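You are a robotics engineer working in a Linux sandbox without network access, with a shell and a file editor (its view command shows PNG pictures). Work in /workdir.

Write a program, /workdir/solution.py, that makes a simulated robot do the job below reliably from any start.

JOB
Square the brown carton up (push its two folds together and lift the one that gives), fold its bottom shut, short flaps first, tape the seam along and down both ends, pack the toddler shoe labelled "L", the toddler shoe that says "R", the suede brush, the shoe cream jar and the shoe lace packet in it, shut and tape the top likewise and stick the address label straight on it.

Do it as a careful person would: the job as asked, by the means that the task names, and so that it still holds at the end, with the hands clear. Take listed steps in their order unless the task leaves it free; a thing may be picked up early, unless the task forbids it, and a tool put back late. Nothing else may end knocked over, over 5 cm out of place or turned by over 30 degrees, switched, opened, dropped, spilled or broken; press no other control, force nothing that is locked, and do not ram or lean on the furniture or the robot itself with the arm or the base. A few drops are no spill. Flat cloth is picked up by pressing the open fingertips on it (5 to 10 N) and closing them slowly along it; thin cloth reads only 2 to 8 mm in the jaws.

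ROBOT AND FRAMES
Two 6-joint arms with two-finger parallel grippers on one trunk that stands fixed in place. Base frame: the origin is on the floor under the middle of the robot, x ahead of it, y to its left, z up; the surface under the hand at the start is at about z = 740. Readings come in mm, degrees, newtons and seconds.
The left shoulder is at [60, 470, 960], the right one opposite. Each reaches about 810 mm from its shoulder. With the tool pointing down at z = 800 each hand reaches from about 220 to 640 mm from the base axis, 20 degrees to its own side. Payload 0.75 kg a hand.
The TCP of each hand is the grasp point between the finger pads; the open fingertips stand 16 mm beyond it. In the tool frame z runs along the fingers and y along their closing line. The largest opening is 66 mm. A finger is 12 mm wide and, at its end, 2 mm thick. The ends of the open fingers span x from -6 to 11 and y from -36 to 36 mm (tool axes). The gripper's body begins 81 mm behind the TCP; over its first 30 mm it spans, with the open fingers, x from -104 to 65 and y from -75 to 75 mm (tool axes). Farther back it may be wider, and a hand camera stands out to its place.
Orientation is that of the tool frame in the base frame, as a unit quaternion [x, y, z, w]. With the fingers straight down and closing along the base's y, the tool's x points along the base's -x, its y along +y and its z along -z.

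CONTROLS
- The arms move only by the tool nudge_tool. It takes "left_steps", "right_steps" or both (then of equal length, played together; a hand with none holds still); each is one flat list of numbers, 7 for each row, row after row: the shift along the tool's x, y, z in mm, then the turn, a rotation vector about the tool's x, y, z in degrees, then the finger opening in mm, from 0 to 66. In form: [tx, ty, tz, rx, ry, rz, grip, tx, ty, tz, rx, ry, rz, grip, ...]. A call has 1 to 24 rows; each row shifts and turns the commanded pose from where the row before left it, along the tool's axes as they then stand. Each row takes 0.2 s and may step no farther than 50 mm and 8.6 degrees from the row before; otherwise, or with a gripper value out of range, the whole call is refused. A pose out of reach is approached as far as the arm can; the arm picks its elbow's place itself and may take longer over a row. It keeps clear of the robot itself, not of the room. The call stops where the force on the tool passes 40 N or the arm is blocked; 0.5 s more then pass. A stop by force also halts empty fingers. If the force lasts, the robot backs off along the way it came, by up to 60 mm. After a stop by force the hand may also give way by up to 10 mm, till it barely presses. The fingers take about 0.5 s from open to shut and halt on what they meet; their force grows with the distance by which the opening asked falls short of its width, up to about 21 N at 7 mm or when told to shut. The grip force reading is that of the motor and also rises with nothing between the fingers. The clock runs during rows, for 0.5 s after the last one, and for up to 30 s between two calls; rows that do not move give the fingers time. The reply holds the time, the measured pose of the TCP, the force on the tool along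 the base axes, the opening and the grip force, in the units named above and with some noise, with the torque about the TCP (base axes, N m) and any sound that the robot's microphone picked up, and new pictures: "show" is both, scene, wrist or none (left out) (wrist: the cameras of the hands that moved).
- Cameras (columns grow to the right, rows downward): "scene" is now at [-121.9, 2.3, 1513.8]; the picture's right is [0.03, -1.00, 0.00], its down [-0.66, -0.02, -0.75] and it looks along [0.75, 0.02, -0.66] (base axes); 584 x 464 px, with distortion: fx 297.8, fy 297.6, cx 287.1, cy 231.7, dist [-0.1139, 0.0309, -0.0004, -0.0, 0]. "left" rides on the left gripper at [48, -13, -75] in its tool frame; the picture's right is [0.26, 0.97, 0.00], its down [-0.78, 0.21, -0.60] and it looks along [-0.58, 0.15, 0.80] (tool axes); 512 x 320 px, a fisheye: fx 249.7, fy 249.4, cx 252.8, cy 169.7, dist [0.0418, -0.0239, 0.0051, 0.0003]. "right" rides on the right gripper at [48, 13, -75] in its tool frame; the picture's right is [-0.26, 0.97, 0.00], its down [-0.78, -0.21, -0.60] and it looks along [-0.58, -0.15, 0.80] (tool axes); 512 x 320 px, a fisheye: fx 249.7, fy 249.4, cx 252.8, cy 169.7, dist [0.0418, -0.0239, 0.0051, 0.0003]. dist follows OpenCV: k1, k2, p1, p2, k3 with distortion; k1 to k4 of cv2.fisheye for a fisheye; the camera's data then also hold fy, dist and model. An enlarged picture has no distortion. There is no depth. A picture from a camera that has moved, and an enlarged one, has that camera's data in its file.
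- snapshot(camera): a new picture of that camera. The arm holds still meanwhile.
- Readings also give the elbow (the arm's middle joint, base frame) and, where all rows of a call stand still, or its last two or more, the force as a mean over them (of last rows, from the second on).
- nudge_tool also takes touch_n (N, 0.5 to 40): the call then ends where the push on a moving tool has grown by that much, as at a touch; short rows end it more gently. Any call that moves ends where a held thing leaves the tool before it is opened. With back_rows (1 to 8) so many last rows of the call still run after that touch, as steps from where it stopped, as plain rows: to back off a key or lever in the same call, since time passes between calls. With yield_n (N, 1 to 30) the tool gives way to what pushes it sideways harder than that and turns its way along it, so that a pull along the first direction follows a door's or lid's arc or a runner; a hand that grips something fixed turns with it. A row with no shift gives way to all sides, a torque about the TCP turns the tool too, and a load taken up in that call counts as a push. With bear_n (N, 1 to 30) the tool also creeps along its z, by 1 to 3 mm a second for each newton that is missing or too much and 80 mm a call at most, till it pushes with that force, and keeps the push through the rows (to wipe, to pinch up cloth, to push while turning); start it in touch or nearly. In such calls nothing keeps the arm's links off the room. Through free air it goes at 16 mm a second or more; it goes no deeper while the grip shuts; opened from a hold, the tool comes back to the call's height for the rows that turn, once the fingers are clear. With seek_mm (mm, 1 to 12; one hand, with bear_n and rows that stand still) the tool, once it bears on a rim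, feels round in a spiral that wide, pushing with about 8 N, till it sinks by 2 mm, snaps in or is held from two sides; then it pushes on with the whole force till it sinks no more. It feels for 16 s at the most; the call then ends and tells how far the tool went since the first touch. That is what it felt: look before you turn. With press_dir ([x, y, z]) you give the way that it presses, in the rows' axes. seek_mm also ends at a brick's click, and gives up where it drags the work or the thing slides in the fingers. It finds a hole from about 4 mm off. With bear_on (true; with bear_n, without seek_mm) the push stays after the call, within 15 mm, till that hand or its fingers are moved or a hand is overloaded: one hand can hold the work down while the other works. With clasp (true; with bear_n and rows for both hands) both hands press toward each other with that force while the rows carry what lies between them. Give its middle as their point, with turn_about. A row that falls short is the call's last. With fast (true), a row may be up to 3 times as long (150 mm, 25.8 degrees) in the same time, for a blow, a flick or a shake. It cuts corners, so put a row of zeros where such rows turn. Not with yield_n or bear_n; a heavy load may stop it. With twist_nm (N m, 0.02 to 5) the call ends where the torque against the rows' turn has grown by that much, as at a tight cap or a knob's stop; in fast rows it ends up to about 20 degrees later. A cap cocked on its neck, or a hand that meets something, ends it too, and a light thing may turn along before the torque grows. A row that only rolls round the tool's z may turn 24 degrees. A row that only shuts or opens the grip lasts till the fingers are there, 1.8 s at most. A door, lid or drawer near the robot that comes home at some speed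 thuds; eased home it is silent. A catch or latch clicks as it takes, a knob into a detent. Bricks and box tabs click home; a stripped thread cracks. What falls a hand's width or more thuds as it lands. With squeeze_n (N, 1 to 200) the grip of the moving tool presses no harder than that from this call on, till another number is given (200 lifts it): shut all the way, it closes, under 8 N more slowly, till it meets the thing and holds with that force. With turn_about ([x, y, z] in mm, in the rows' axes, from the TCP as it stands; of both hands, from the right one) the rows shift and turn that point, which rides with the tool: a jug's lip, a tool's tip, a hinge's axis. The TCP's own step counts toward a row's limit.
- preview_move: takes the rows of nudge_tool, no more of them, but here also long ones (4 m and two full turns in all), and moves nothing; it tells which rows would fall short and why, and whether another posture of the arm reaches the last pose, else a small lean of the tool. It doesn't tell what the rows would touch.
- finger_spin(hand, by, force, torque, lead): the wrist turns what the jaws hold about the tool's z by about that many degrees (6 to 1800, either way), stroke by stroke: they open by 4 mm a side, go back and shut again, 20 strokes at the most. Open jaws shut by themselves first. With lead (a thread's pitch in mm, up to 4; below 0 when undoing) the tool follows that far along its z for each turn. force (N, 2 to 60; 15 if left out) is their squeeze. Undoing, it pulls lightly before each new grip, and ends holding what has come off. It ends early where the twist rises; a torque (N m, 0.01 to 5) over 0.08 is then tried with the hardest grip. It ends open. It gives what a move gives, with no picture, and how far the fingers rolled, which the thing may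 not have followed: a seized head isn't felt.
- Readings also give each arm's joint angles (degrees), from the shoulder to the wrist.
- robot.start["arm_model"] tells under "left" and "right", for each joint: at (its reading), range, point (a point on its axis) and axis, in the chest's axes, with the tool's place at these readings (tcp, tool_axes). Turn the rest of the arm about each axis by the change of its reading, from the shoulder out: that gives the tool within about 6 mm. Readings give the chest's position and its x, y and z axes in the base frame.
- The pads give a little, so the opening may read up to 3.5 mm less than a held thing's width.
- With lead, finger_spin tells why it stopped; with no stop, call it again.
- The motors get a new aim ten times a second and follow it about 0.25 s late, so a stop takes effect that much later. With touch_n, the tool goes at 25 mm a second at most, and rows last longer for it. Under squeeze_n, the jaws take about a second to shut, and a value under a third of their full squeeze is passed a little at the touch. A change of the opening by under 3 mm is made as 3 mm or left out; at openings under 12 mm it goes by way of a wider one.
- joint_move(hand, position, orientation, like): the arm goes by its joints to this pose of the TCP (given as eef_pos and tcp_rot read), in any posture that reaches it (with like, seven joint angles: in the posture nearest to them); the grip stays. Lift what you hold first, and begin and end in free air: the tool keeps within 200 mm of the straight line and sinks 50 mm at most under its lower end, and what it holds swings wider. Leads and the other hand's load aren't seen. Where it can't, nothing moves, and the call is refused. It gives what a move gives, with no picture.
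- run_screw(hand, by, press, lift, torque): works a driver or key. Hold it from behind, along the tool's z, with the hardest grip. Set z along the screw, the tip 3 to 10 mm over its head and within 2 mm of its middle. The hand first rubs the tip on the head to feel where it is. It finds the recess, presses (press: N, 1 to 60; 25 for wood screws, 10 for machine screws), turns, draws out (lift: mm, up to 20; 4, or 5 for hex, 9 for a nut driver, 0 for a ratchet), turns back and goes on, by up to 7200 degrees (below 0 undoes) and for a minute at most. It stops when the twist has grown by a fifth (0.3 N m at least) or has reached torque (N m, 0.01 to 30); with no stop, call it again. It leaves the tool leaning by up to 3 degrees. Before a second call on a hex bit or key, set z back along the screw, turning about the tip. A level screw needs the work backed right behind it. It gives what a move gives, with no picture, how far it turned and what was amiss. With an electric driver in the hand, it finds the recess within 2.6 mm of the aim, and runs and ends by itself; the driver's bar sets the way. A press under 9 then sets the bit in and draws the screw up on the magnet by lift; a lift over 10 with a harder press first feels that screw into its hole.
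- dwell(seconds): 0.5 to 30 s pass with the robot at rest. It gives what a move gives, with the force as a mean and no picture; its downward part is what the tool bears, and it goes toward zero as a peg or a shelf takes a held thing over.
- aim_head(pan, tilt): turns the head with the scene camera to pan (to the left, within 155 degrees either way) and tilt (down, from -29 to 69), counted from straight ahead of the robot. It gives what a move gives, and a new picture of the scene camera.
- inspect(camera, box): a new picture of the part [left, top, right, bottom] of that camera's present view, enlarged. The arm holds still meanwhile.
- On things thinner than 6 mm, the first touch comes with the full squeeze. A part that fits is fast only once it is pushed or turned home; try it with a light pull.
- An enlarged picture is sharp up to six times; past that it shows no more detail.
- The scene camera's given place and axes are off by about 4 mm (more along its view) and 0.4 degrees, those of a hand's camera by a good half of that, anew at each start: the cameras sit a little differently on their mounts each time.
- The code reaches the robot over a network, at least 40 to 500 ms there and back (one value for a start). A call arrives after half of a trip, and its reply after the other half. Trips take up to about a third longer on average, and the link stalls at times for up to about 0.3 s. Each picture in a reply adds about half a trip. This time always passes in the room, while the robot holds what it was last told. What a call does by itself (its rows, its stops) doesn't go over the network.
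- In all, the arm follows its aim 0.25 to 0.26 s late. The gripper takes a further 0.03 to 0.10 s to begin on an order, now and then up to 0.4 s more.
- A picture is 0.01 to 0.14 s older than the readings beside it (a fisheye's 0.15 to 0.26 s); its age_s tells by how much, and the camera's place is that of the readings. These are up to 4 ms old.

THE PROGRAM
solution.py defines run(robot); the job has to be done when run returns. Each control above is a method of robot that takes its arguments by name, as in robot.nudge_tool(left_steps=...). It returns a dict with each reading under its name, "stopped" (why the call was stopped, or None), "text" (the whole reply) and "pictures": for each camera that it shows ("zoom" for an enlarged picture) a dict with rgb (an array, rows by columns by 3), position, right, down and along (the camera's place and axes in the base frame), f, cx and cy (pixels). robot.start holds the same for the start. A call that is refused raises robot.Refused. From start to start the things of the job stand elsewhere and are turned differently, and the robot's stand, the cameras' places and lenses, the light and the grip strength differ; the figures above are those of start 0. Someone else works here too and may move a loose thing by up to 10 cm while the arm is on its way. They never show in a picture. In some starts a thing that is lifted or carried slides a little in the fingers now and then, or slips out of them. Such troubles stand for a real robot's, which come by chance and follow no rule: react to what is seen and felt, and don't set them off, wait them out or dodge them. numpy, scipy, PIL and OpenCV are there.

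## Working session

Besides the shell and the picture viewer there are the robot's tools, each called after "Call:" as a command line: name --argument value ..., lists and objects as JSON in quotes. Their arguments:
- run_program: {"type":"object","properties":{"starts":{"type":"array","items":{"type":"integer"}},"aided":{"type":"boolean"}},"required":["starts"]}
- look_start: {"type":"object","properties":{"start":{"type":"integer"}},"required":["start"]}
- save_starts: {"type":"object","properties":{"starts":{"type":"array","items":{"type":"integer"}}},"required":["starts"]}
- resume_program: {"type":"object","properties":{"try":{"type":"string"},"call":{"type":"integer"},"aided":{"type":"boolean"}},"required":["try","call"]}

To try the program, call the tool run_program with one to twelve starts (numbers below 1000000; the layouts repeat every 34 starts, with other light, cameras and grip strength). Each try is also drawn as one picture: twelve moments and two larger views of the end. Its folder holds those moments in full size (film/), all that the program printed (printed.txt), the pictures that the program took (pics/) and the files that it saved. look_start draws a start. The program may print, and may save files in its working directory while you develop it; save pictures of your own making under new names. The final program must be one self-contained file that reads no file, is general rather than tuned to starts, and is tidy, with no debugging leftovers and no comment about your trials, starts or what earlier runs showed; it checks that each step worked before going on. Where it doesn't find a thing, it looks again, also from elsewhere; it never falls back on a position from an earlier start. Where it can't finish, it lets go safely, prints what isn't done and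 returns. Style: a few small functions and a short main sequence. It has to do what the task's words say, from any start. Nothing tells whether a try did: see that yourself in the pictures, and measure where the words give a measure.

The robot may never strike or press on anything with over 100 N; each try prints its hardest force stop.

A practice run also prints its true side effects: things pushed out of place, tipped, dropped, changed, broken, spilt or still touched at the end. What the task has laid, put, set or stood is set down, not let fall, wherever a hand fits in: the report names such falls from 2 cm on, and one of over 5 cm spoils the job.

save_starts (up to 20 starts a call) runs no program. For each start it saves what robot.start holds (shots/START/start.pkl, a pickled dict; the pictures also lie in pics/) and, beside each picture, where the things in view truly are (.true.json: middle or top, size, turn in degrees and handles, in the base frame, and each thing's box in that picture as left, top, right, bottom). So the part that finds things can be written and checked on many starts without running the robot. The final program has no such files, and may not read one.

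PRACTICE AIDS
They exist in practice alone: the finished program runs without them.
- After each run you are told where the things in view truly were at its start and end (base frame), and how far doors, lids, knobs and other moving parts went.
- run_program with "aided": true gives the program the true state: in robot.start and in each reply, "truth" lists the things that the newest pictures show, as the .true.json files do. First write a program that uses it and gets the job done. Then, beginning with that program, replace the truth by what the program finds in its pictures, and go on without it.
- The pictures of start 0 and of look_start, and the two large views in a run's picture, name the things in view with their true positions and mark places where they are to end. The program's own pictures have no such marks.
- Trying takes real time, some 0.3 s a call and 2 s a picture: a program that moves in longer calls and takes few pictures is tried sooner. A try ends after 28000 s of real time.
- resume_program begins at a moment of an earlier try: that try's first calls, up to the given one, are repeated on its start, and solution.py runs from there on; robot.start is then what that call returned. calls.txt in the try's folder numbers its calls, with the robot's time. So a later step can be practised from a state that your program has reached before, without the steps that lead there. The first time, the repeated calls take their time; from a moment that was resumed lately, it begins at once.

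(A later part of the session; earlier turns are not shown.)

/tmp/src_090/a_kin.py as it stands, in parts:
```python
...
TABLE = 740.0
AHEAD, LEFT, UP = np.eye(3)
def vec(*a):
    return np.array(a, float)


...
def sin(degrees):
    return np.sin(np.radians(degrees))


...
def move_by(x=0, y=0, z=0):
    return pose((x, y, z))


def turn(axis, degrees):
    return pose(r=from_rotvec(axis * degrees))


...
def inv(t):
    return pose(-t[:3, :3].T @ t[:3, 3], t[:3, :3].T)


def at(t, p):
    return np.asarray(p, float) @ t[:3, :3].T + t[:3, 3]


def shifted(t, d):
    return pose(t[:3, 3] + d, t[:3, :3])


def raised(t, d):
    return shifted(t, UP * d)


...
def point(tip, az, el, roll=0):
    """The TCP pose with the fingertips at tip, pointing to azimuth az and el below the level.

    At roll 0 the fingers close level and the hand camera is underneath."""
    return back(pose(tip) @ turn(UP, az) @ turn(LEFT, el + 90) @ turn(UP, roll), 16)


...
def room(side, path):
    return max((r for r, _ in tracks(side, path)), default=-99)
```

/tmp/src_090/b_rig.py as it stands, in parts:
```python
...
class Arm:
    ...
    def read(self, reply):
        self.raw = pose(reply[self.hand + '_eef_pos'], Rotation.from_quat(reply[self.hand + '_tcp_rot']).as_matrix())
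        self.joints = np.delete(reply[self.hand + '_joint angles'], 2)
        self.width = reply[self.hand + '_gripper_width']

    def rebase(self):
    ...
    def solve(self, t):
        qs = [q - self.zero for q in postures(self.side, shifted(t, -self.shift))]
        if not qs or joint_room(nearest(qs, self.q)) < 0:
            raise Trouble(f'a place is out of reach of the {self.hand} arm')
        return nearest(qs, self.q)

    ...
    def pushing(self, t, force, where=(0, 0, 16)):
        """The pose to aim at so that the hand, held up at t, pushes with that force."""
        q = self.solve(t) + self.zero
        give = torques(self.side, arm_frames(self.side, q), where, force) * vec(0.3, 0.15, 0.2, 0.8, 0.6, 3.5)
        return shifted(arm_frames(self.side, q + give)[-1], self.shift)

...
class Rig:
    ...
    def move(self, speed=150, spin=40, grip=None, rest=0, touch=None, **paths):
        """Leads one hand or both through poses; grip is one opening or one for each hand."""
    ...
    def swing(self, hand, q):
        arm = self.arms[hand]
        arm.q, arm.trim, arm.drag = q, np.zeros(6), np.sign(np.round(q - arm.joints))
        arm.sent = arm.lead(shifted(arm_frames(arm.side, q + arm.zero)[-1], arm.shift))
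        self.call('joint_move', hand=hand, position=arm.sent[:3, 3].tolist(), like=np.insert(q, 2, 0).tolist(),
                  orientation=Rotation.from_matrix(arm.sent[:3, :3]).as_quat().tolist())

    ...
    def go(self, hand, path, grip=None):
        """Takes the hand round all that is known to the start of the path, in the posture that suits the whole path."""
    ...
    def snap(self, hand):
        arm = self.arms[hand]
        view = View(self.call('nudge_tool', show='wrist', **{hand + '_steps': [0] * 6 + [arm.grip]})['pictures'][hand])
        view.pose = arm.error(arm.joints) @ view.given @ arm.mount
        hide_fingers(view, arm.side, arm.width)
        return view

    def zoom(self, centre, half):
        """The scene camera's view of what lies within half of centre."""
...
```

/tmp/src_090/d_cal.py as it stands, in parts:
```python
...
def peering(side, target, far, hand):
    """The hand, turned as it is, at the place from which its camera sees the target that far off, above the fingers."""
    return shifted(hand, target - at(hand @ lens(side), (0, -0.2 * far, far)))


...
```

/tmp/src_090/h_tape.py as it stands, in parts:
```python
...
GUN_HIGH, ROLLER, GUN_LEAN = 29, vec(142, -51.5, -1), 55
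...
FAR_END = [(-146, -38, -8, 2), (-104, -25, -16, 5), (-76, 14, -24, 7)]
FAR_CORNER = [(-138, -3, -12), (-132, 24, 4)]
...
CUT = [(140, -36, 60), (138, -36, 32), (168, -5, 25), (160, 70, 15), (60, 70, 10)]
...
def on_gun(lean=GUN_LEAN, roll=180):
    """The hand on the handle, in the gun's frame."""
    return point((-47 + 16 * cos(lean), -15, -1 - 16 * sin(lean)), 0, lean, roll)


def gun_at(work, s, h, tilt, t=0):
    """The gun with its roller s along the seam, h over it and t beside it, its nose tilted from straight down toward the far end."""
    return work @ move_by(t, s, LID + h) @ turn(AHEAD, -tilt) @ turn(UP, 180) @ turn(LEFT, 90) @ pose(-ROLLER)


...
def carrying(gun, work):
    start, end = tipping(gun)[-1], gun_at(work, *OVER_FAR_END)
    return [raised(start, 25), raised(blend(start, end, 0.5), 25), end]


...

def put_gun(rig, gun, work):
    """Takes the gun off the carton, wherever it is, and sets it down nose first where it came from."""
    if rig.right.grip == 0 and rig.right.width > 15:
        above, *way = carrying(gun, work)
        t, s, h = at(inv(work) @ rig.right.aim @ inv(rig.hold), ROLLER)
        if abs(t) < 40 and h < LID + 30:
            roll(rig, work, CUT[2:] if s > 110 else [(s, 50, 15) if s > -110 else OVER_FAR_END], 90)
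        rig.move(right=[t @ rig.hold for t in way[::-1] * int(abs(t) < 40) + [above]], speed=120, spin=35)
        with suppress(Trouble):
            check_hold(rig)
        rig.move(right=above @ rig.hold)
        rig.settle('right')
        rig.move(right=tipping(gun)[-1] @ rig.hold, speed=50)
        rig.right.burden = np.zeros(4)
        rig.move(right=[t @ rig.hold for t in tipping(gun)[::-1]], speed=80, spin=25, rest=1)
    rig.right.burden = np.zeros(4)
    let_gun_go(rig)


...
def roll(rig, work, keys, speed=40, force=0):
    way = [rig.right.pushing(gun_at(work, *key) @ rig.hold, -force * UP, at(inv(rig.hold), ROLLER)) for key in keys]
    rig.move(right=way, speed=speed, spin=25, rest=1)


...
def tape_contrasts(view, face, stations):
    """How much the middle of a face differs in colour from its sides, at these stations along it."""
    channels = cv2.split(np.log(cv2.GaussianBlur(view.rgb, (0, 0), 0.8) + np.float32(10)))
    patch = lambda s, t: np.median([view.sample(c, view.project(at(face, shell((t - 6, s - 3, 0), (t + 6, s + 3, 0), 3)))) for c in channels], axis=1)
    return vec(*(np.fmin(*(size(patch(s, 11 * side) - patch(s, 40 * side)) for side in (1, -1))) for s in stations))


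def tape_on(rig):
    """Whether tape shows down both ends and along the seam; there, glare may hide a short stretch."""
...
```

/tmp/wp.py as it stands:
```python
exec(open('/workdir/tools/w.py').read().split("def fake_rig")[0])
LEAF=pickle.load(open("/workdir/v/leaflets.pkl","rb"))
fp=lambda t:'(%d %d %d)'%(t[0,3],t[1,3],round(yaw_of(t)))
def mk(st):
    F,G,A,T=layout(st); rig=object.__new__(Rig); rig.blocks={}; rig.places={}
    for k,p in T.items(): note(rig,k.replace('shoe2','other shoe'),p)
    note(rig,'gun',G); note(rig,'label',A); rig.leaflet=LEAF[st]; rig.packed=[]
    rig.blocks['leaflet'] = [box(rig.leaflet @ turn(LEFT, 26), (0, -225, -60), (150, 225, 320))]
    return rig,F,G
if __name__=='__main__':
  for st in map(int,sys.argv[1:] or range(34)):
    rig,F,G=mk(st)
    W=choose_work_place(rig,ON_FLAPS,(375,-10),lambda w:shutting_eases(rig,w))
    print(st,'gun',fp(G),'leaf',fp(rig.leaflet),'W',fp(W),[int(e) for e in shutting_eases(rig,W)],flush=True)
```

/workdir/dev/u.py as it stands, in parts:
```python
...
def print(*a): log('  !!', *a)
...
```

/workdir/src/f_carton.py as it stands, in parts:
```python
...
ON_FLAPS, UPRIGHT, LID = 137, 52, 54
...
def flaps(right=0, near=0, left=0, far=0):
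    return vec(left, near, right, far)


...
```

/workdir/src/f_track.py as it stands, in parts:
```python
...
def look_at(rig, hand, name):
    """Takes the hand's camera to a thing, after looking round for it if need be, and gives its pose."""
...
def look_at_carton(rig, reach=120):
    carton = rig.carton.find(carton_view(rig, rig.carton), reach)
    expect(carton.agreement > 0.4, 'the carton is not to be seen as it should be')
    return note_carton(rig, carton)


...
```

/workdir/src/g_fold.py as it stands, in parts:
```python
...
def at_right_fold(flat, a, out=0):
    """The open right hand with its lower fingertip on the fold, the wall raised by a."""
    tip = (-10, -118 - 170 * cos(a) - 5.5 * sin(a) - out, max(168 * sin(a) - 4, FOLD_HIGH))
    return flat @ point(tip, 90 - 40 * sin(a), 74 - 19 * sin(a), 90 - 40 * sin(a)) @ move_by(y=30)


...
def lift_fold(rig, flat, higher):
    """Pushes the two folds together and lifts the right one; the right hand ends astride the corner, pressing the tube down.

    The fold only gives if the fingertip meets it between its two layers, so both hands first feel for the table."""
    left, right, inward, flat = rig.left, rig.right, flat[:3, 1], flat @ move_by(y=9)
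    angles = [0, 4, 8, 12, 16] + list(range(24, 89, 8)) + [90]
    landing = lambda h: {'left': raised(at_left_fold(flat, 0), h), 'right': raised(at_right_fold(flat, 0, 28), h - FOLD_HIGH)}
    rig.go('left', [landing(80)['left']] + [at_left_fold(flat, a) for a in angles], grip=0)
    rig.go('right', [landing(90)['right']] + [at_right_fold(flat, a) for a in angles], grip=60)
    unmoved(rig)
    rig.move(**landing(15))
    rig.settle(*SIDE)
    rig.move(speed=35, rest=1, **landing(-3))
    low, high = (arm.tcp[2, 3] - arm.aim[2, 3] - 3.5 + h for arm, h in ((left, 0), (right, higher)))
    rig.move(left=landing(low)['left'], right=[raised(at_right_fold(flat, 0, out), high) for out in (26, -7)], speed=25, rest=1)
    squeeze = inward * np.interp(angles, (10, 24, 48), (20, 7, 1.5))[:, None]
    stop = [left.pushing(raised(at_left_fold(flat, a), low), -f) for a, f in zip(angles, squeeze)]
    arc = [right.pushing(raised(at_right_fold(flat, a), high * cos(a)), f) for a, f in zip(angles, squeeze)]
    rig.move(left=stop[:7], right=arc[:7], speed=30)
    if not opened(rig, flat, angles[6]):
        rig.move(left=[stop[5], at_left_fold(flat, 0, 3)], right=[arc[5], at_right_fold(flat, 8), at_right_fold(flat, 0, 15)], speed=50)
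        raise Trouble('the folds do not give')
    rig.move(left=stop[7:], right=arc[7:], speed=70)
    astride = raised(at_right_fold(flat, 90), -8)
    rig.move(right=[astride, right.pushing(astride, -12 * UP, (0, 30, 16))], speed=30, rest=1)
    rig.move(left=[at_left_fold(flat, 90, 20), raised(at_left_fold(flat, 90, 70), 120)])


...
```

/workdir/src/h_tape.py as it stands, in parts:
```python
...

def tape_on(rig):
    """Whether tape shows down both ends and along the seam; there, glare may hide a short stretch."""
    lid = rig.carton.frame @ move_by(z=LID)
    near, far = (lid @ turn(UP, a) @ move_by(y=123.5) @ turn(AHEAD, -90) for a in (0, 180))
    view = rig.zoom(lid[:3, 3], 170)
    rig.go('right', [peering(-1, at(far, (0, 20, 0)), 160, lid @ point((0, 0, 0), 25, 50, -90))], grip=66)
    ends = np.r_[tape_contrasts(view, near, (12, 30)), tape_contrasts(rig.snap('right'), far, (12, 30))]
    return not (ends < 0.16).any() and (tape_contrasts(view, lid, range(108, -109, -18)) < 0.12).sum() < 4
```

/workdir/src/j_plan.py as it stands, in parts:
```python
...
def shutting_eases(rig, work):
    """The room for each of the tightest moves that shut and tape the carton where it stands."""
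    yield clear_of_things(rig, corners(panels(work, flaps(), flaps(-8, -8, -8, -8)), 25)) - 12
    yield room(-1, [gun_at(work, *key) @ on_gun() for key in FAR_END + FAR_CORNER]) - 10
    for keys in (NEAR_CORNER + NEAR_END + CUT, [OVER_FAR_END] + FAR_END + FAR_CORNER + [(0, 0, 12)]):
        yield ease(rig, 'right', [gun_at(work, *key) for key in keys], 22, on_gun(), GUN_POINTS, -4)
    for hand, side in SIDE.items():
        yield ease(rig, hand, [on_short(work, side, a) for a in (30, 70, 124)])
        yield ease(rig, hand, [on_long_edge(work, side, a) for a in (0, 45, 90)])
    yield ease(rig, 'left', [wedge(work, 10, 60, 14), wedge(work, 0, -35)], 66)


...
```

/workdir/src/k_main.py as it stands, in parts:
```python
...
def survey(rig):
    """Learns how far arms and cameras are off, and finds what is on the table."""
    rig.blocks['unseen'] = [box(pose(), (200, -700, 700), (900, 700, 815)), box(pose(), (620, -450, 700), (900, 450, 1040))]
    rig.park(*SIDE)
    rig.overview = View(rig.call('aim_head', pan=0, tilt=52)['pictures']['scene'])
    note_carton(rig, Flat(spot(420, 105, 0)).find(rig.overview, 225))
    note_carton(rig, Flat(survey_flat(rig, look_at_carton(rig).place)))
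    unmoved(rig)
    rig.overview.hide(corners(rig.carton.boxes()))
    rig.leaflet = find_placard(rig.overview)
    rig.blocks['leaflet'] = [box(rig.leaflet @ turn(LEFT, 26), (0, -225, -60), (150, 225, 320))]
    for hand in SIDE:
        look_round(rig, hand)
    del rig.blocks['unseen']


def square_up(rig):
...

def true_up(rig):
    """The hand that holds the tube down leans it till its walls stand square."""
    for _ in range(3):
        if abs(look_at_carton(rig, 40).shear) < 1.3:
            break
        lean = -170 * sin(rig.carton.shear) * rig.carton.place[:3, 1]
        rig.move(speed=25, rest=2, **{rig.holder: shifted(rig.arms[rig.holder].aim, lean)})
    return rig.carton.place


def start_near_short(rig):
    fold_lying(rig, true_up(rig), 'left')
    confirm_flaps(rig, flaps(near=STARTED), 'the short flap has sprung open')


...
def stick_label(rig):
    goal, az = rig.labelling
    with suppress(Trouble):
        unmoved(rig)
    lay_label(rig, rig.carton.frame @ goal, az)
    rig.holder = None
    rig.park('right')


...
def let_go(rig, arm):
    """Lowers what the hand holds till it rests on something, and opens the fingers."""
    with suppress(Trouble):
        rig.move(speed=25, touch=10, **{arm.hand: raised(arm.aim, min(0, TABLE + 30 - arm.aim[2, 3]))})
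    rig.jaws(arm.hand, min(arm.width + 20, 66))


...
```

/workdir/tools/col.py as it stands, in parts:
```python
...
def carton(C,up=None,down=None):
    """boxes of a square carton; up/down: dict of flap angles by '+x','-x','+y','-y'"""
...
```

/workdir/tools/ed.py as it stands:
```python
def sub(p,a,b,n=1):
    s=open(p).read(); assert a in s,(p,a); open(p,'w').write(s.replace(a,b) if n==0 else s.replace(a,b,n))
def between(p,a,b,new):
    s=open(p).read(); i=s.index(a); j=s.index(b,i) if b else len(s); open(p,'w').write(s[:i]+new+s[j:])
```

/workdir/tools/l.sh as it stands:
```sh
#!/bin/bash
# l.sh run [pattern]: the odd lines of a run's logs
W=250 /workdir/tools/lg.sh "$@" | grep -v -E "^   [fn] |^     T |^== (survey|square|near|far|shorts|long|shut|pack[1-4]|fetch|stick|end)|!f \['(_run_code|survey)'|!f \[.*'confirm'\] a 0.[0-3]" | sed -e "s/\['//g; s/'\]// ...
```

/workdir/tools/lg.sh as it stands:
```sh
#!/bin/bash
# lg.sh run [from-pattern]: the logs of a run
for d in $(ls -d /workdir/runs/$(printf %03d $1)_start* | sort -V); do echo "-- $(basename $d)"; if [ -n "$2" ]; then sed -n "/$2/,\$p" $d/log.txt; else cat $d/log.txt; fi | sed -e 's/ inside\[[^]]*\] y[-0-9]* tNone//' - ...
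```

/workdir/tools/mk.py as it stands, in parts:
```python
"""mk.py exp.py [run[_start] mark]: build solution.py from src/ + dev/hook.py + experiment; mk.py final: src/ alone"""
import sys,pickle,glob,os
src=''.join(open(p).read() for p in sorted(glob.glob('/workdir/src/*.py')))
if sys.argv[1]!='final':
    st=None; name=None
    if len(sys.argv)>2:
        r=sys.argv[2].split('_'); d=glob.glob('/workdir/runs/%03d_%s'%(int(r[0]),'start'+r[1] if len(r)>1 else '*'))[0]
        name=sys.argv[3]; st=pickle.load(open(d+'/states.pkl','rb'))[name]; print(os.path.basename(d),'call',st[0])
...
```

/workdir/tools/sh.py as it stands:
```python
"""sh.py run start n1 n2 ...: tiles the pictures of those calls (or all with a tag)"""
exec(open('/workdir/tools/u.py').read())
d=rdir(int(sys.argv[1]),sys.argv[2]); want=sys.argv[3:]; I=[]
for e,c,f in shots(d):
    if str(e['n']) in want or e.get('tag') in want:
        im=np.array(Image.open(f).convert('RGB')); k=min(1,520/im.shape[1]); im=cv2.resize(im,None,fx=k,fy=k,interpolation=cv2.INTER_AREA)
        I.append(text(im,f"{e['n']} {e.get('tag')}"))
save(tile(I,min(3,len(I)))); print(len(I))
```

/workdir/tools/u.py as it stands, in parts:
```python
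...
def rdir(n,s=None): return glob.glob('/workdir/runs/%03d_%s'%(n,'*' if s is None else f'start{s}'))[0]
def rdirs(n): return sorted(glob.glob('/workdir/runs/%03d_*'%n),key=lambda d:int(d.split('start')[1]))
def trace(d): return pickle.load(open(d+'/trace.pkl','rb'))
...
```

View /workdir/v/a.png

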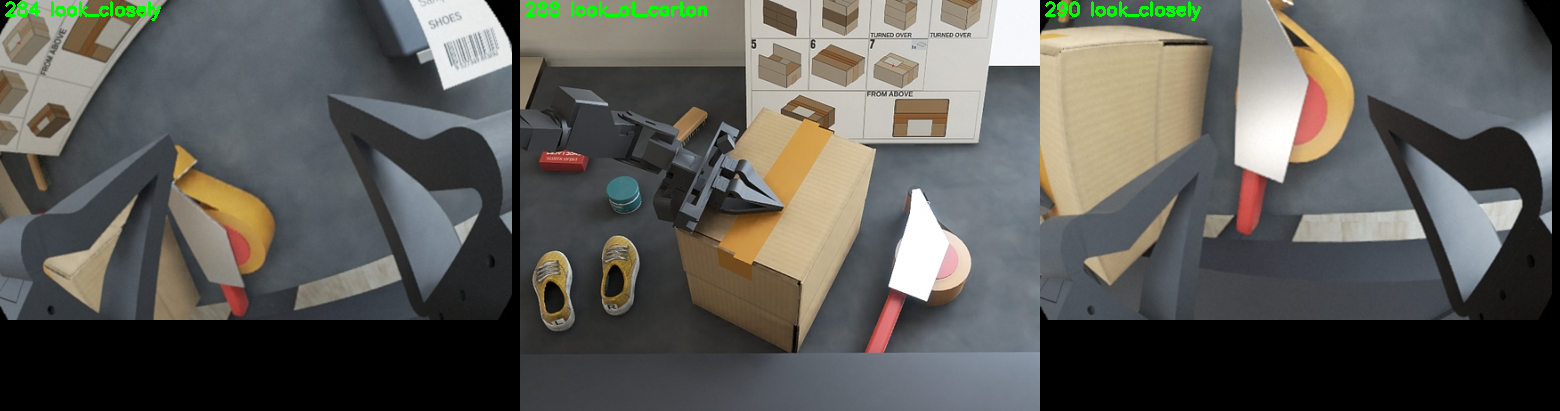

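```bash
cd /workdir && cat > /tmp/q.py <<'E'
exec(open('/workdir/tools/u.py').read())
T=trace(rdir(88,52))
for e in T:
    if 250<=e['n']<=266: r=e['r']; print(e['n'],e['at'][-3:],r.get('right_gripper_width'),r.get('right_gripper_force'),r.get('right_wrist_torque'),r.get('right_contact_force'),r.get('time_s'),r.get('heard'))
print(T[265]['r']['text'][:600] if 'text' in T[265]['r'] else T[265]['r'].keys())
n=0
for r in range(60,92):
  for d in rdirs(r):
    try: T=trace(d)
    except Exception: continue
    for e in T:
        if 'held thing' in (e['r'].get('stopped') or ''): print(d[-11:],e['n'],e['at'][-4:],e['r']['stopped'][:30])
        n+= e['at'][-1]=='snap' and 'put_gun' in e['at']
print(n)
E
python3 /tmp/q.py; python3 tools/sh.py 88 52 257 260 254 256
```

```text
250 ['check_hold', 'dev_f', 'snap'] 21.7 33.0 [-0.04, 0.27, 0.13] [12.2, 5.7, -0.3] 455.7 None
251 ['dev_roll', 'roll', 'move'] 21.7 33.3 [-0.07, 0.27, 0.12] [11.6, 7.8, 0.0] 457.7 None
252 ['dev_roll', 'roll', 'move'] 21.7 33.1 [0.14, -0.06, 0.01] [6.2, 6.1, 5.9] 462.0 rip, rip, rip
253 ['tape_seam', 'roll_tape', 'move'] 21.7 32.8 [0.13, -0.09, 0.04] [5.3, 4.5, 4.2] 463.8 None
254 ['tape_seam', 'roll_tape', 'move'] 21.7 32.9 [0.19, -0.09, 0.0] [4.3, 4.7, 3.4] 465.6 None
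255 ['dev_roll', 'roll', 'move'] 21.7 32.9 [0.07, -0.19, 0.08] [-0.7, -8.4, 3.4] 469.9 rip, rip, rip
256 ['dev_roll', 'roll', 'move'] 21.7 32.3 [0.21, 0.42, 0.13] [2.4, -13.0, -7.4] 473.9 None
257 ['check_hold', 'dev_f', 'snap'] 21.7 32.6 [0.23, 0.46, 0.14] [2.9, -12.7, -6.0] 474.8 None
258 ['dev_roll', 'roll', 'move'] 21.7 33.3 [0.12, 0.4, 0.01] [3.0, -9.0, -3.2] 477.8 None
259 ['dev_roll', 'roll', 'move'] 21.7 32.9 [0.37, 0.41, -0.13] [-7.3, 15.7, -7.1] 480.4 rip
260 ['tell', 'dev_f', 'snap'] 21.7 33.1 [0.27, 0.47, -0.14] [-7.1, 15.2, -7.0] 481.3 None
261 ['dev_roll', 'roll', 'move'] 21.7 32.6 [0.08, 0.1, -0.18] [-1.5, 12.8, -3.5] 484.9 None
262 ['dev_roll', 'roll', 'move'] 21.7 33.2 [-0.13, 0.2, -0.08] [4.1, 12.3, 2.5] 489.0 snap
263 ['tape_seam', 'roll_tape', 'move'] 21.7 32.5 [-0.15, 0.21, -0.07] [2.6, 10.6, 1.2] 491.5 None
264 ['tape_seam', 'put_gun', 'move'] 21.7 32.8 [0.05, 0.13, -0.08] [1.7, 1.2, -1.3] 497.0 None
265 ['tape_seam', 'put_gun', 'move'] 0.0 25.7 [-0.08, 0.12, 0.01] [0.9, 0.1, 0.3] 499.1 None
266 ['let_gun_go', 'jaws', 'move'] 45.0 0.0 [-0.1, 0.18, 0.0] [10.4, 2.6, 1.4] 500.4 None
time_s: 500.4
left_eef_pos: [473.4, 173.4, 1067.5]
left_tcp_rot: [-0.485, 0.706, -0.286, -0.43]
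left_contact_force: [-6.5, 1.7, -3.0]
left_mean force: [-7.62, 1.51, -2.53]
left_wrist_torque: [-0.04, -0.13, 0.15]
left_gripper_width: 0.0
left_gripper_force: 22.8
left_joint angles: [15.4, 29.3, 0.0, 66.9, -118.2, -92.7, -97.6]
left_elbow: [251.1, 416.8, 1192.9]
right_eef_pos: [388.8, -367.7, 962.0]
right_tcp_rot: [0.976, -0.073, -0.203, -0.02]
right_contact_force: [10.4, 2.6, 1.4]
right_mean force: [8.48, 1.99, 0.36]
right_wrist_torque: [-0.1, 0.18, 0.0]
right_gripper_width: 45.0
right_gripper_fo
2Traceback (most recent call last):
  File "/tmp/q.py", line 13, in <module>
    n+= e['at'][-1]=='snap' and 'put_gun' in e['at']
        ~^^^^^^
KeyError: 'at'
```

```bash
cd /workdir && ls runs/088_start52 | head -20; cat > /tmp/q.py <<'E'
exec(open('/workdir/tools/u.py').read())
n=0; m=0
for r in range(40,92):
  for d in rdirs(r):
    try: T=trace(d)
    except Exception: continue
    for e in T:
        a=e.get('at',[''])
        if 'held thing' in (e['r'].get('stopped') or ''): print(d[-11:],e['n'],a[-4:],e['r']['stopped'][:30])
        n+= a[-1]=='snap' and 'put_gun' in a
        m+= a[-1]=='snap' and 'lift_gun' in a
print(n,m)
E
python3 /tmp/q.py
```

```text
calls.txt
film
film.png
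log.txt
pics
printed.txt
solution.py
states.pkl
trace.pkl
/082_start0 160 ['seal', 'take_gun', 'lift_gun', 'move'] stopped in row 8 (right hand):
083_start44 267 ['attempt', 'pack_one', 'go', 'swing'] stopped (left hand): the held 
088_start52 265 ['attempt', 'tape_seam', 'put_gun', 'move'] stopped in row 4 (right hand):
088_start70 130 ['dev_main', 'attempt', 'withdraw', 'move'] stopped in row 2 (right hand):
089_start52 64 ['square_up', 'lift_fold', 'trial', 'move'] stopped in row 5 (right hand):
1 7
```

```bash
cd /workdir && grep -h "tints" runs/08[3-8]_*/log.txt | awk 'NF>6' | cut -c1-80; python3 tools/sh.py 88 28 tape_on
```

```text
   ~ tints 59 54 54 55 53 51 53 52 49 48 48 47 48
   ~ tints 58 57 57 56 54 54 54 55 54 52 51 50 51
   ~ tints 58 55 54 53 51 49 48 43 41 41 39 34 36
   ~ tints 57 56 56 55 54 53 55 55 54 53 52 53 51
   ~ tints 58 60 59 56 58 54 57 56 53 53 53 51 53
   ~ tints 44 42 40 38 33 31 29 25 20 13 7 3 5
   ~ tints 54 52 51 48 45 39 37 34 28 24 13 5 4
   ~ tints 53 45 41 34 27 21 16 7 4 9 16 20 23
   ~ tints 53 49 42 34 28 20 14 6 6 9 16 21 21
   ~ tints 50 43 40 36 31 27 23 18 11 4 5 11 16
   ~ tints 50 44 39 36 30 26 21 14 7 3 8 13 17
   ~ tints 45 39 33 27 22 15 8 3 6 10 18 24 27
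   ~ tints 42 37 31 25 18 11 5 3 8 13 20 26 28
   ~ tints 39 34 29 21 14 8 3 5 11 15 22 27 29
10
```

View /workdir/v/a.png

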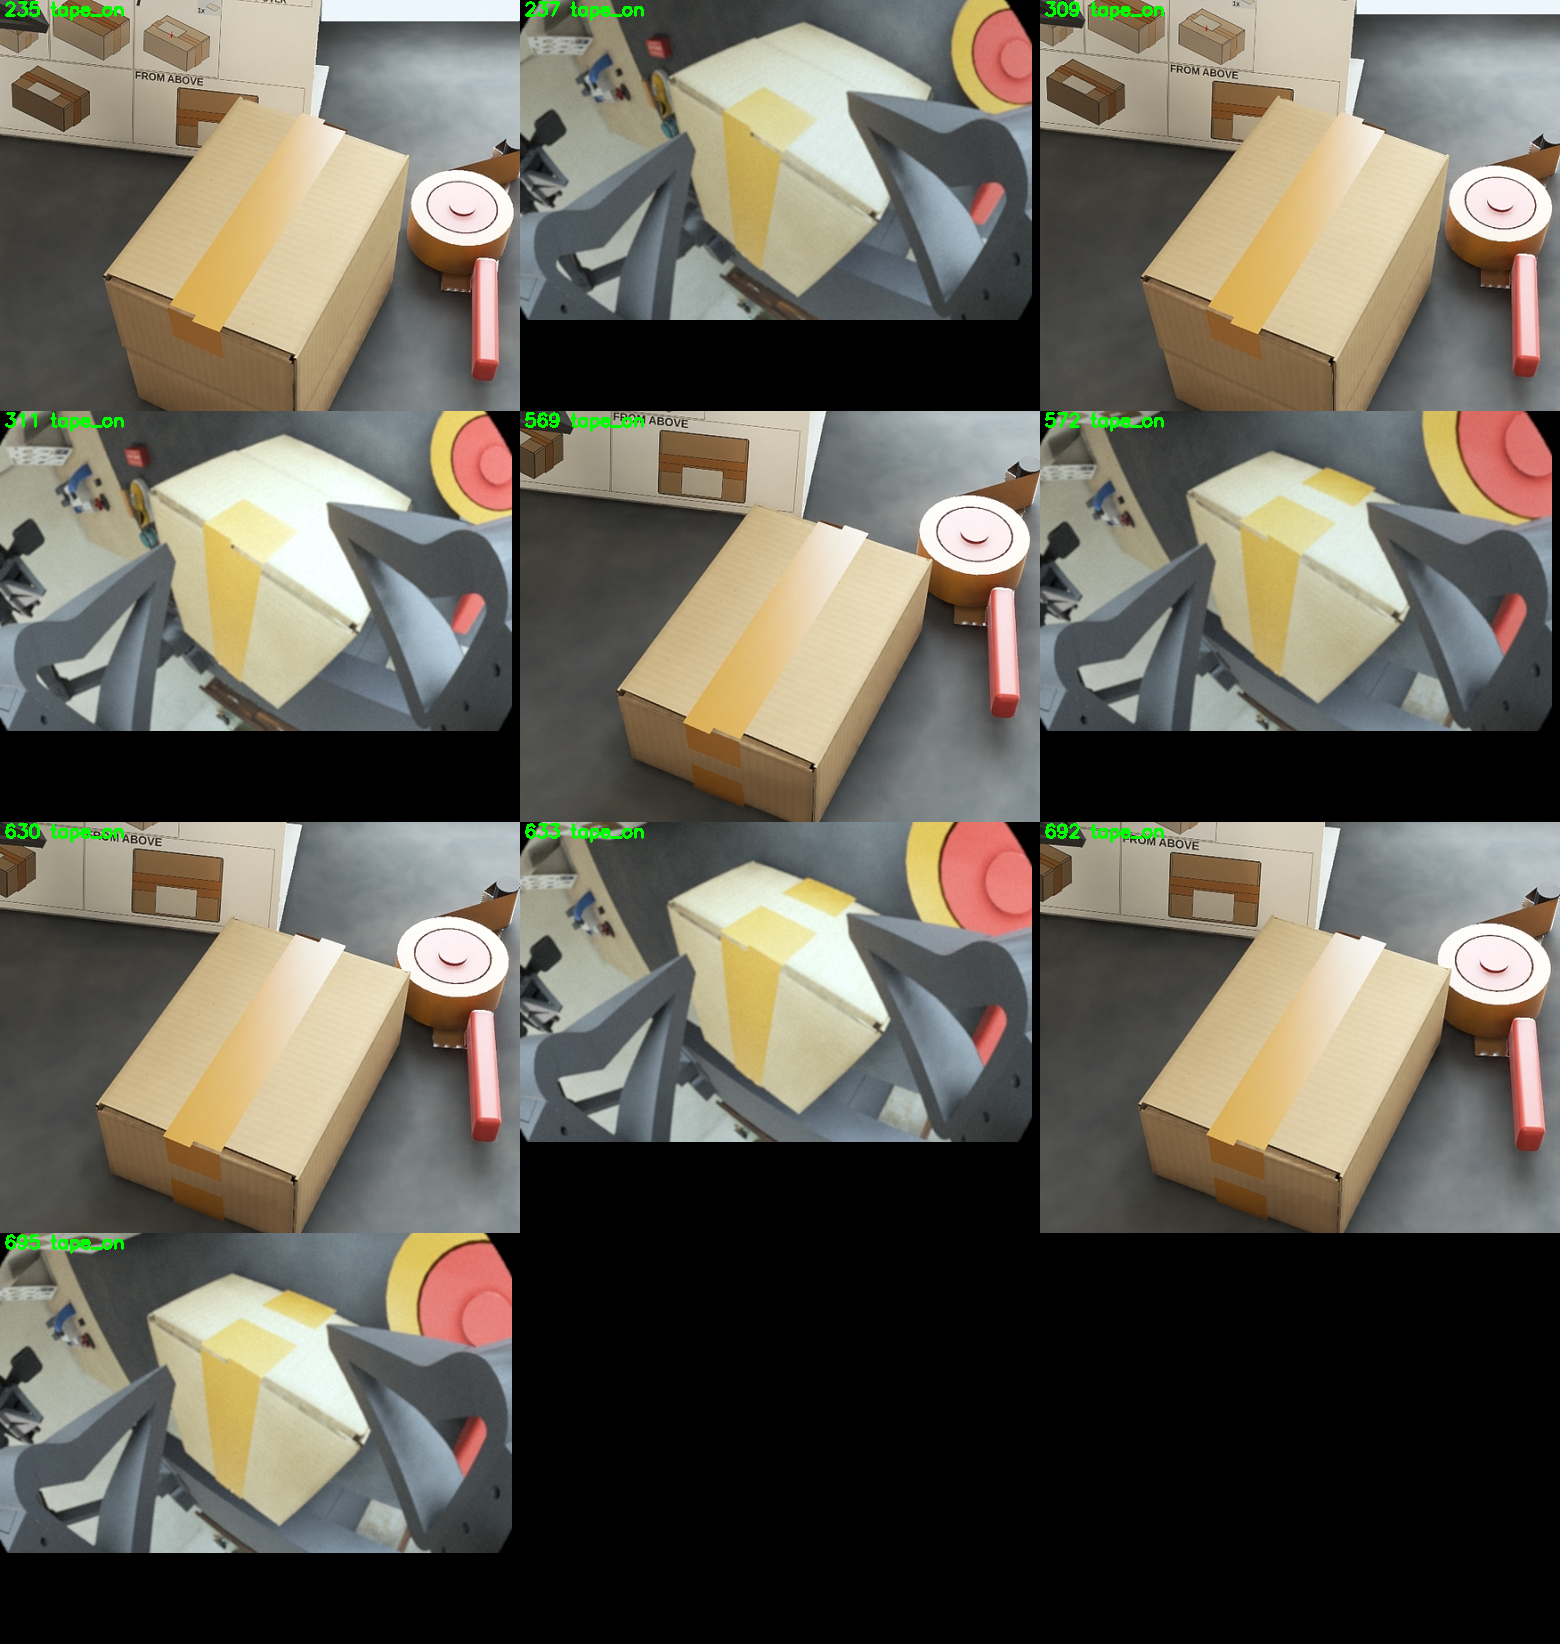

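```bash
cd /workdir && cp -r src /tmp/src_091 && cat > /tmp/e.py <<'E'
exec(open('/workdir/tools/ed.py').read())
between('src/h_tape.py','def tape_on(rig)',None,'''def tape_on(rig):
    """Whether tape shows down both ends and along the seam; there, glare may hide it from one of the cameras."""
    lid = rig.carton.frame @ move_by(z=LID)
    near, far = (lid @ turn(UP, a) @ move_by(y=123.5) @ turn(AHEAD, -90) for a in (0, 180))
    front = rig.zoom(lid[:3, 3], 170)
    rig.go('right', [peering(-1, at(far, (0, 20, 0)), 160, lid @ point((0, 0, 0), 25, 50, -90))], grip=66)
    behind = rig.snap('right')
    ends = np.r_[tape_contrasts(front, near, (12, 30)), tape_contrasts(behind, far, (12, 30))]
    seam = np.fmax(*(tape_contrasts(view, lid, range(108, -109, -18)) for view in (front, behind)))
    return not (ends < 0.16).any() and (seam < 0.12).sum() < 4
''')
sub('src/b_rig.py',"""        self.width = reply[self.hand + '_gripper_width']
""","""        self.width, self.force = reply[self.hand + '_gripper_width'], vec(*reply[self.hand + '_contact_force'])
""")
between('src/k_main.py','def true_up','def start_near_short','''def true_up(rig):
    """The hand that holds the tube down leans it till its walls stand square, and then bears on it firmly."""
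    arm = rig.arms[rig.holder]
    for _ in range(3):
        if abs(look_at_carton(rig, 40).shear) < 1.3:
            break
        rig.move(speed=25, rest=2, **{arm.hand: shifted(arm.aim, -170 * sin(rig.carton.shear) * rig.carton.place[:3, 1])})
    if arm is rig.right and arm.force[2] < 24:
        rig.move(speed=25, rest=2, right=arm.pushing(arm.aim, (arm.force[2] - 26) * UP))
    return rig.carton.place


''')
sub('src/g_fold.py',"the right hand ends astride the corner, pressing the tube down.","the right hand ends on the corner, pressing the tube down.")
sub('src/g_fold.py',"""    astride = raised(at_right_fold(flat, 90), -8)
    rig.move(right=[astride, right.pushing(astride, -12 * UP, (0, 30, 16))], speed=30, rest=1)""","""    corner = raised(at_right_fold(flat, 90), -8)
    rig.move(right=[corner, right.pushing(corner, -12 * UP, (0, 30, 16))], speed=30, rest=1)""")
sub('src/j_plan.py',"flaps(-8, -8, -8, -8)), 25)) - 12","flaps(-8, -8, -8, -8)), 25)) - 6")
sub('src/j_plan.py',"for key in FAR_END + FAR_CORNER]) - 10","for key in FAR_END + FAR_CORNER]) - 13")
E
python3 /tmp/e.py && python3 /tmp/wp.py 29 28 26 27 5 6 0 && cat src/f_carton.py
```

```text
29 gun (456 -154 -1) leaf (645 100 -2) W (365 35 62) [7, 5, 5, 18, 32, 44, 14, 35, 33]
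28 gun (474 -173 -8) leaf (655 215 -8) W (365 5 62) [13, 11, 20, 24, 31, 41, 26, 36, 23]
26 gun (386 -211 5) leaf (672 82 0) W (365 20 62) [13, 8, 15, 21, 32, 42, 20, 36, 28]
27 gun (418 -230 12) leaf (640 0 0) W (365 5 62) [13, 11, 20, 24, 31, 41, 26, 36, 23]
5 gun (455 -198 5) leaf (741 95 0) W (365 5 62) [11, 11, 20, 24, 31, 41, 26, 36, 23]
6 gun (443 -360 16) leaf (650 -115 0) W (365 -10 62) [12, 14, 23, 26, 31, 40, 30, 37, 17]
0 gun (478 -304 5) leaf (655 90 -2) W (365 -10 62) [13, 14, 23, 26, 31, 40, 30, 37, 17]


# ---------------------------------------------------------------- the carton

LYING = move_by(z=88.5) @ turn(LEFT, -90)
ON_FLAPS, UPRIGHT, LID = 137, 52, 54
FAR, NEAR, STARTED = 270, 90, 42


def hinge(wall, angle):
    """The frame of an upper flap, x out of its outer face and z along it; a wall is named by the way it faces."""
    return turn(UP, wall) @ pose((120, 0, 47) if wall % 180 else (85, 0, 50.5)) @ turn(LEFT, -angle)


def on_flap(wall, angle, up, along=0, off=5):
    return at(hinge(wall, angle), (off, along, up))


def panels(frame, upper, lower, shear=0):
    """Each wall with its two flaps, as boxes; the frame is the carton's middle, with x across the seam and y along it."""
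    parts = []
    for wall, high, low in zip((0, 90, 180, 270), upper, lower):
        out, half, length = (120, 85, 82.5) if wall % 180 else (85, 120, 86.4)
        pivot = move_by(y=120 * sin(wall))
        side = frame @ (pivot @ turn(UP, shear) @ inv(pivot) if wall % 180 else pose(85 * cos(wall) * vec(cos(shear) - 1, sin(shear), 0)))
        parts.append(box(side @ turn(UP, wall), (out, -half - 2, -50.5), (out + 3.5, half + 2, 50.5)))
        for flap in (hinge(wall, high), turn(UP, wall) @ turn(AHEAD, 180) @ turn(UP, -wall) @ hinge(wall, low)):
            parts.append(box(side @ flap, (0, 2.8 - half, 0), (3.5, half - 2.8, length)))
    return parts


def corners(boxes, step=999):
    return np.vstack([at(frame, shell(-half, half, step)) for frame, half in boxes])


def flaps(right=0, near=0, left=0, far=0):
    return vec(left, near, right, far)


SHUT, LOOSE = flaps(90, 90, 90, 90), flaps(47, 85, 47, 85)


def cardness(view):
    return cv2.GaussianBlur(view.colour((18, 52), 0.18, 0.1, 0.2), (0, 0), 0.8)


def covered(eye, points, boxes, beyond=-5):
    """Which of the points, carried that far along their rays, lie behind one of the boxes."""
    frames, halves = map(np.array, zip(*boxes))
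    start = ((eye - frames[:, None, :3, 3]) @ frames[:, :3, :3])
    far = np.linalg.norm(points - eye, axis=1)
    ray = ((points - eye) / far[:, None]) @ frames[:, :3, :3] + 1e-9
    ends = np.sort([(s * (halves[:, None] - 0.3) - start) / ray for s in (1, -1)], axis=0)
    return ((ends[0].max(2) < ends[1].min(2)) & (ends[0].max(2) < far + beyond)).any(0)


def free_edges(view, boxes, depth):
    """The points in sight on the panels' outlines that have nothing within depth behind them, those beside them, and their panels."""
    outlines = [silhouette(view, corners([part]), 10) for part in boxes]
    on, out, along = (np.vstack(part) for part in zip(*((on, *outer) for on, outer in outlines)))
    owner, eye = np.repeat(range(len(boxes)), [len(on) for on, _ in outlines]), view.pose[:3, 3]
    across = np.cross(along - on, on - eye)
    across *= np.sign((across * (out - on)).sum(1, keepdims=True)) / np.linalg.norm(across, axis=1, keepdims=True)
    free = ~covered(eye, on, boxes) & ~covered(eye, on + 4 * across, boxes, depth) & np.isfinite(view.sample(view.hidden * 1.0, view.project(on)))
    return on[free], (out[free], along[free]), owner[free]


class Carton:
    """Where the squared carton is on the table, which way up, and how its walls and flaps stand."""

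    def __init__(self, place, attitude, upper, lower):
        self.place, self.attitude, self.upper, self.lower = place, attitude, upper, lower
        self.shear, self.bend = -1.0, np.zeros(4)

    @property
    def frame(self):
        return self.place @ self.attitude

    def boxes(self, z=np.zeros(8)):
        frame = self.place @ move_by(*z[:2] * 20) @ turn(UP, z[2] * 8) @ self.attitude
        return panels(frame, self.upper + self.bend + 3 * z[4:], self.lower, self.shear + 3 * z[3])

    def solid(self):
        """Its panels and the room between them, with a margin."""
        return self.boxes() + [box(self.frame, (-94, -129, -54 - 86 * cos(max(self.lower))), (94, 129, 54 + 86 * cos(max(self.upper))))]

    def match(self, view, image, reach, depth):
        """Moves it so that its free edges lie on those of the image, and gives the share of them that do."""
        boxes = self.boxes()
        on, outer, owner = free_edges(view, boxes, depth)
        own = np.einsum('nij,nj->ni', np.array([inv(frame) for frame, _ in boxes])[owner], np.c_[on, np.ones(len(on))])
        edges = find_edges(view, image, on, outer, reach, 0.1, either=depth < 99)
        residual = lambda z: misfit(view, np.einsum('nij,nj->ni', np.array([f for f, _ in self.boxes(z)])[owner, :3], own), edges)
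        scale = view.f[0] / gap(view.pose, self.frame)
        z = improve(residual, np.zeros(8), scale * reach / 1.5, rounds=2)
        share = (np.abs(residual(z)) < 2.5 * scale).sum() / max(len(on), 40)
        self.place = self.place @ move_by(*z[:2] * 20) @ turn(UP, z[2] * 8)
        self.shear, self.bend = self.shear + 3 * z[3], self.bend + 3 * z[4:]
        return share

    def fitted(self, view, brown, light, start, jog):
        """A copy that is fitted to the view from near that place on, with how well its edges agree: 1 at best."""
        fit = copy(self)
        fit.place, fit.shear, fit.bend = start @ move_by(*jog[:2]) @ turn(UP, jog[2]), self.shear + jog[3], np.zeros(4)
        for reach in (16, 12, 8):
            fit.match(view, brown, reach, 999)
        inner = [fit.match(view, light, reach, 12) for reach in (8, 5, 3, 2)][-1]
        fit.agreement = (inner + copy(fit).match(view, brown, 4, 999)) / 2
        return fit

    def find(self, view, reach):
        """The carton as the view shows it, within reach of where it was."""
        brown, (x, y) = cardness(view), self.place[:2, 3]
        light = np.log(cv2.GaussianBlur(view.rgb[..., 0] + np.float32(25), (0, 0), 1)) + brown / 2
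        shape = [at(inv(self.place), corners([part])) for part in self.boxes()]
        turns = yaw_of(self.place) + np.arange(-reach // 12, reach // 12 + 1) * 3
        likely = likely_places(view, brown, shape, (x - reach, x + reach, y - reach, y + reach), turns, 5)[0][1]
        fits, jogs = [], np.vstack([np.zeros((2, 4)), np.random.default_rng(0).normal(0, (10, 10, 5, 5), (10, 4))])
        for n, jog in enumerate(jogs):
            if all(fit.agreement < 0.88 - 0.03 * n for fit in fits):
                fits.append(self.fitted(view, brown, light, self.place if n % 2 else likely, jog))
        return max(fits, key=lambda fit: fit.agreement)
```

```bash
cd /workdir && cat > /tmp/e.py <<'E'
exec(open('/workdir/tools/ed.py').read())
sub('src/j_plan.py',"flaps(-8, -8, -8, -8)), 25)) - 6","flaps(-8, -8, -8, -8)), 25)) - 9")
between('src/h_tape.py','def put_gun','        with suppress(Trouble):\n            check_hold','''def put_gun(rig, gun, work):
    """Takes the gun off the carton, wherever it is, and sets it down nose first where it came from."""
    if rig.right.grip == 0 and rig.right.width > 15:
        above, halfway, over_end = carrying(gun, work)
        t, s, h = at(inv(work) @ rig.right.aim @ inv(rig.hold), ROLLER)
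        if abs(t) < 40 and h < LID + 30 and s > -110:
            roll(rig, work, CUT[2:] if s > 110 else [(s, 50, 15)], 90)
        for place in (over_end, halfway) if abs(t) < 40 else ():
            rig.swing('right', rig.right.solve(place @ rig.hold))
        rig.move(right=above @ rig.hold, speed=120, spin=35)
''')
sub('src/k_main.py',"""        rig.move(speed=25, touch=10, **{arm.hand: raised(arm.aim, min(0, TABLE + 30 - arm.aim[2, 3]))})""",
"""        for touch, way in ((None, 8), (12, 500)):
            rig.move(speed=25, touch=touch, **{arm.hand: raised(arm.aim, np.clip(TABLE + 30 - arm.aim[2, 3], -way, 0))})""")
E
python3 /tmp/e.py && python3 /tmp/wp.py 29 28 0 && python3 tools/mk.py u.py,until.py 088_start63 shut1 && cat dev/hook.py | head -60
```

```text
29 gun (456 -154 -1) leaf (645 100 -2) W (365 35 62) [4, 5, 5, 18, 32, 44, 14, 35, 33]
28 gun (474 -173 -8) leaf (655 215 -8) W (365 5 62) [10, 11, 20, 24, 31, 41, 26, 36, 23]
0 gun (478 -304 5) leaf (655 90 -2) W (375 -10 58) [19, 18, 16, 27, 31, 37, 29, 34, 13]Traceback (most recent call last):
  File "/workdir/tools/mk.py", line 7, in <module>
    r=sys.argv[2].split('_'); d=glob.glob('/workdir/runs/%03d_%s'%(int(r[0]),'start'+r[1] if len(r)>1 else '*'))[0]
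                                ~~~~~~~~~~~~~~~~~~~~~~~~~~~~~~~~~~~~~~~~~~~~~~~~~~~~~~~~~~~~~~~~~~~~~~~~~~~~~~~~^^^
IndexError: list index out of range
```

```bash
cd /workdir && cat > /tmp/e.py <<'E'
exec(open('/workdir/tools/ed.py').read())
sub('src/j_plan.py',"    yield room(-1, [gun_at(work, *key) @ on_gun() for key in FAR_END + FAR_CORNER]) - 13","    yield 2 * room(-1, [gun_at(work, *key) @ on_gun() for key in FAR_END + FAR_CORNER]) - 23")
sub('src/j_plan.py',"flaps(-8, -8, -8, -8)), 25)) - 9","flaps(-8, -8, -8, -8)), 25)) - 10")
sub('src/k_main.py',"    del rig.blocks['unseen']\n","    del rig.blocks['unseen']\n    look_at(rig, 'right', 'gun')\n")
E
python3 /tmp/e.py && python3 /tmp/wp.py 29 28 26 5 0 && python3 tools/mk.py u.py,until.py 88_63 shut1
```

```text
29 gun (456 -154 -1) leaf (645 100 -2) W (365 35 62) [3, 14, 5, 18, 32, 44, 14, 35, 33]
28 gun (474 -173 -8) leaf (655 215 -8) W (375 20 62) [14, 12, 16, 17, 32, 41, 17, 36, 26]
26 gun (386 -211 5) leaf (672 82 0) W (375 20 62) [11, 12, 16, 17, 32, 41, 17, 36, 26]
5 gun (455 -198 5) leaf (741 95 0) W (375 20 62) [12, 12, 16, 17, 32, 41, 17, 36, 26]
0 gun (478 -304 5) leaf (655 90 -2) W (375 -10 62) [19, 24, 24, 23, 31, 39, 28, 38, 14]
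088_start63 call 185
```

```bash
cd /workdir && echo "UNTIL = 'tape1'" > dev/x11.py && python3 tools/mk.py u.py,x11.py 88_63 shut1
```

```text
088_start63 call 185
```

Call:
resume_program --try "088_start63" --call 185 --aided true

```text
start 63: the program ran to its end; ended at 496 s after 104 calls; force stops 4, the hardest at 40 N; side effects: pc carton front bottom is still touched; pc carton back bottom is still touched; picture: runs/092_start63/film.png
truly, at the start (base frame, mm): toddler shoe middle [348.0, 482.0, 762.0], turned -11.0 degrees; brown carton inside top [380.0, 196.0, 828.0], turned -85.0 degrees; toddler shoe middle [586.0, 264.0, 762.0], turned 94.0 degrees; suede brush middle [485.0, 428.0, 754.0], turned 140.0 degrees; shoe cream jar middle [406.0, 583.0, 759.0], turned 140.0 degrees; shoe lace packet middle [600.0, 451.0, 751.0], turned 154.0 degrees; address label middle [394.0, -378.0, 815.0], turned -116.0 degrees; brown carton back bottom flap middle [347.0, 23.0, 752.0], turned to 0.0 degrees (shut 90.0, open 0.0); brown carton back wall middle [440.0, 31.0, 752.0], turned to 178.0 degrees (shut 90.0, open 0.0); brown carton front bottom flap middle [331.0, 192.0, 742.0], turned to 0.0 degrees (shut 90.0, open 0.0); brown carton left bottom flap middle [332.0, 227.0, 749.0], turned to 0.0 degrees (shut 90.0, open 0.0); brown carton back top flap middle [534.0, 40.0, 752.0], turned to 0.0 degrees (shut 90.0, open 0.0); red tape gun middle [456.0, -154.0, 769.0], turned -1.0 degrees; brown carton left wall middle [421.0, 235.0, 749.0], turned to 2.0 degrees (shut 90.0, open 0.0); brown carton left top flap middle [511.0, 244.0, 749.0], turned to 0.0 degrees (shut 90.0, open 0.0)
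truly, at the end (base frame, mm): brown carton middle [321.0, -37.0, 876.0], turned -23.0 degrees; toddler shoe middle [348.0, 482.0, 762.0], turned -11.0 degrees; brown carton inside top [355.0, 43.0, 921.0], turned -23.0 degrees; toddler shoe middle [586.0, 264.0, 762.0], turned 94.0 degrees; suede brush middle [485.0, 428.0, 754.0], turned 140.0 degrees; shoe cream jar middle [406.0, 583.0, 759.0], turned 140.0 degrees; shoe lace packet middle [600.0, 451.0, 751.0], turned 154.0 degrees; address label middle [394.0, -378.0, 815.0], turned -116.0 degrees; brown carton left bottom flap middle [284.0, 70.0, 923.0], turned to 90.0 degrees (shut 90.0, open 0.0); brown carton front bottom flap middle [338.0, 3.0, 926.0], turned to 90.3 degrees (shut 90.0, open 0.0); brown carton back bottom flap middle [377.0, 81.0, 927.0], turned to 90.3 degrees (shut 90.0, open 0.0); brown carton left wall middle [245.0, 89.0, 876.0], turned to 87.7 degrees (shut 90.0, open 0.0); brown carton back wall middle [394.0, 121.0, 876.0], turned to 92.3 degrees (shut 90.0, open 0.0); brown carton right bottom flap middle [431.0, 13.0, 923.0], turned to 90.0 degrees (shut 90.0, open 0.0); brown carton left top flap middle [245.0, 89.0, 786.0], turned to 0.0 degrees (shut 90.0, open 0.0); brown carton right wall middle [470.0, -5.0, 876.0], turned to 87.7 degrees (shut 90.0, open 0.0)
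truly, parts that move: brown carton back bottom flap turns from 90 (shut) to 0 (open) degrees: 0 at the start, -2.5 to 90.3 on the way, 90.3 at the end; brown carton back wall turns from 90 (shut) to 0 (open) degrees: 178 at the start, 84.6 to 178 on the way, 92.3 at the end; brown carton front bottom flap turns from 90 (shut) to 0 (open) degrees: 0 at the start, -2.5 to 90.3 on the way, 90.3 at the end; brown carton left bottom flap turns from 90 (shut) to 0 (open) degrees: 0 at the start, 0 to 120.4 on the way, 90 at the end; brown carton back top flap turns from 90 (shut) to 0 (open) degrees: 0 at the start, -0.2 to 6 on the way, 0.4 at the end; brown carton left wall turns from 90 (shut) to 0 (open) degrees: 2 at the start, 2 to 95.4 on the way, 87.7 at the end; brown carton left top flap turns from 90 (shut) to 0 (open) degrees: 0 at the start, 0 to 0 on the way, 0 at the end; brown carton right bottom flap turns from 90 (shut) to 0 (open) degrees: 90 at the start, 88.9 to 90 on the way, 90 at the end
```

```bash
cd /workdir && tools/l.sh 92 | cut -c1-200; python3 tools/tv.py 92 63 12 30 | cut -c1-200
```

```text
-- 092_start63
 !n look_closely gun (455 -151 0) moved 19 err [-0.4 2.9 0.5]
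 #201 STOP roll_tape:dev_roll:roll:move stopped in row 6 (right hand): the force on the tool passed its limit at 40 N
 #202 STOP __exit__:or_else:put_gun:swing stopped (right hand): the force on the tool passed its limit at 40 N
 #203 STOP __exit__:or_else:put_gun:swing stopped (right hand): the force on the tool passed its limit at 40 N
 #204 STOP __exit__:or_else:put_gun:swing stopped (right hand): the force on the tool passed its limit at 40 N
 !! tape the bottom: stopped in row 6 (right hand): the force on the tool passed its limit at 40 N
 #209 STOP attempt:withdraw:let_go:move stopped in row 24 (right hand): the force on the tool changed by as much as was asked; the commanded pose now lies on the row's line, as far along as 
 > carry
 !f confirm_flaps:confirm a 0.45 (354 44 68) moved 6 err [0.2 4.8 0.8] [47 85 47 85] sh -3.1
 !! tape the bottom: the gun is not where it was
 !! tape the bottom: not to be found: gun
 !! tape the bottom: not to be found: gun
 !! tape the bottom: not to be found: gun
GAVE UP tape1
```

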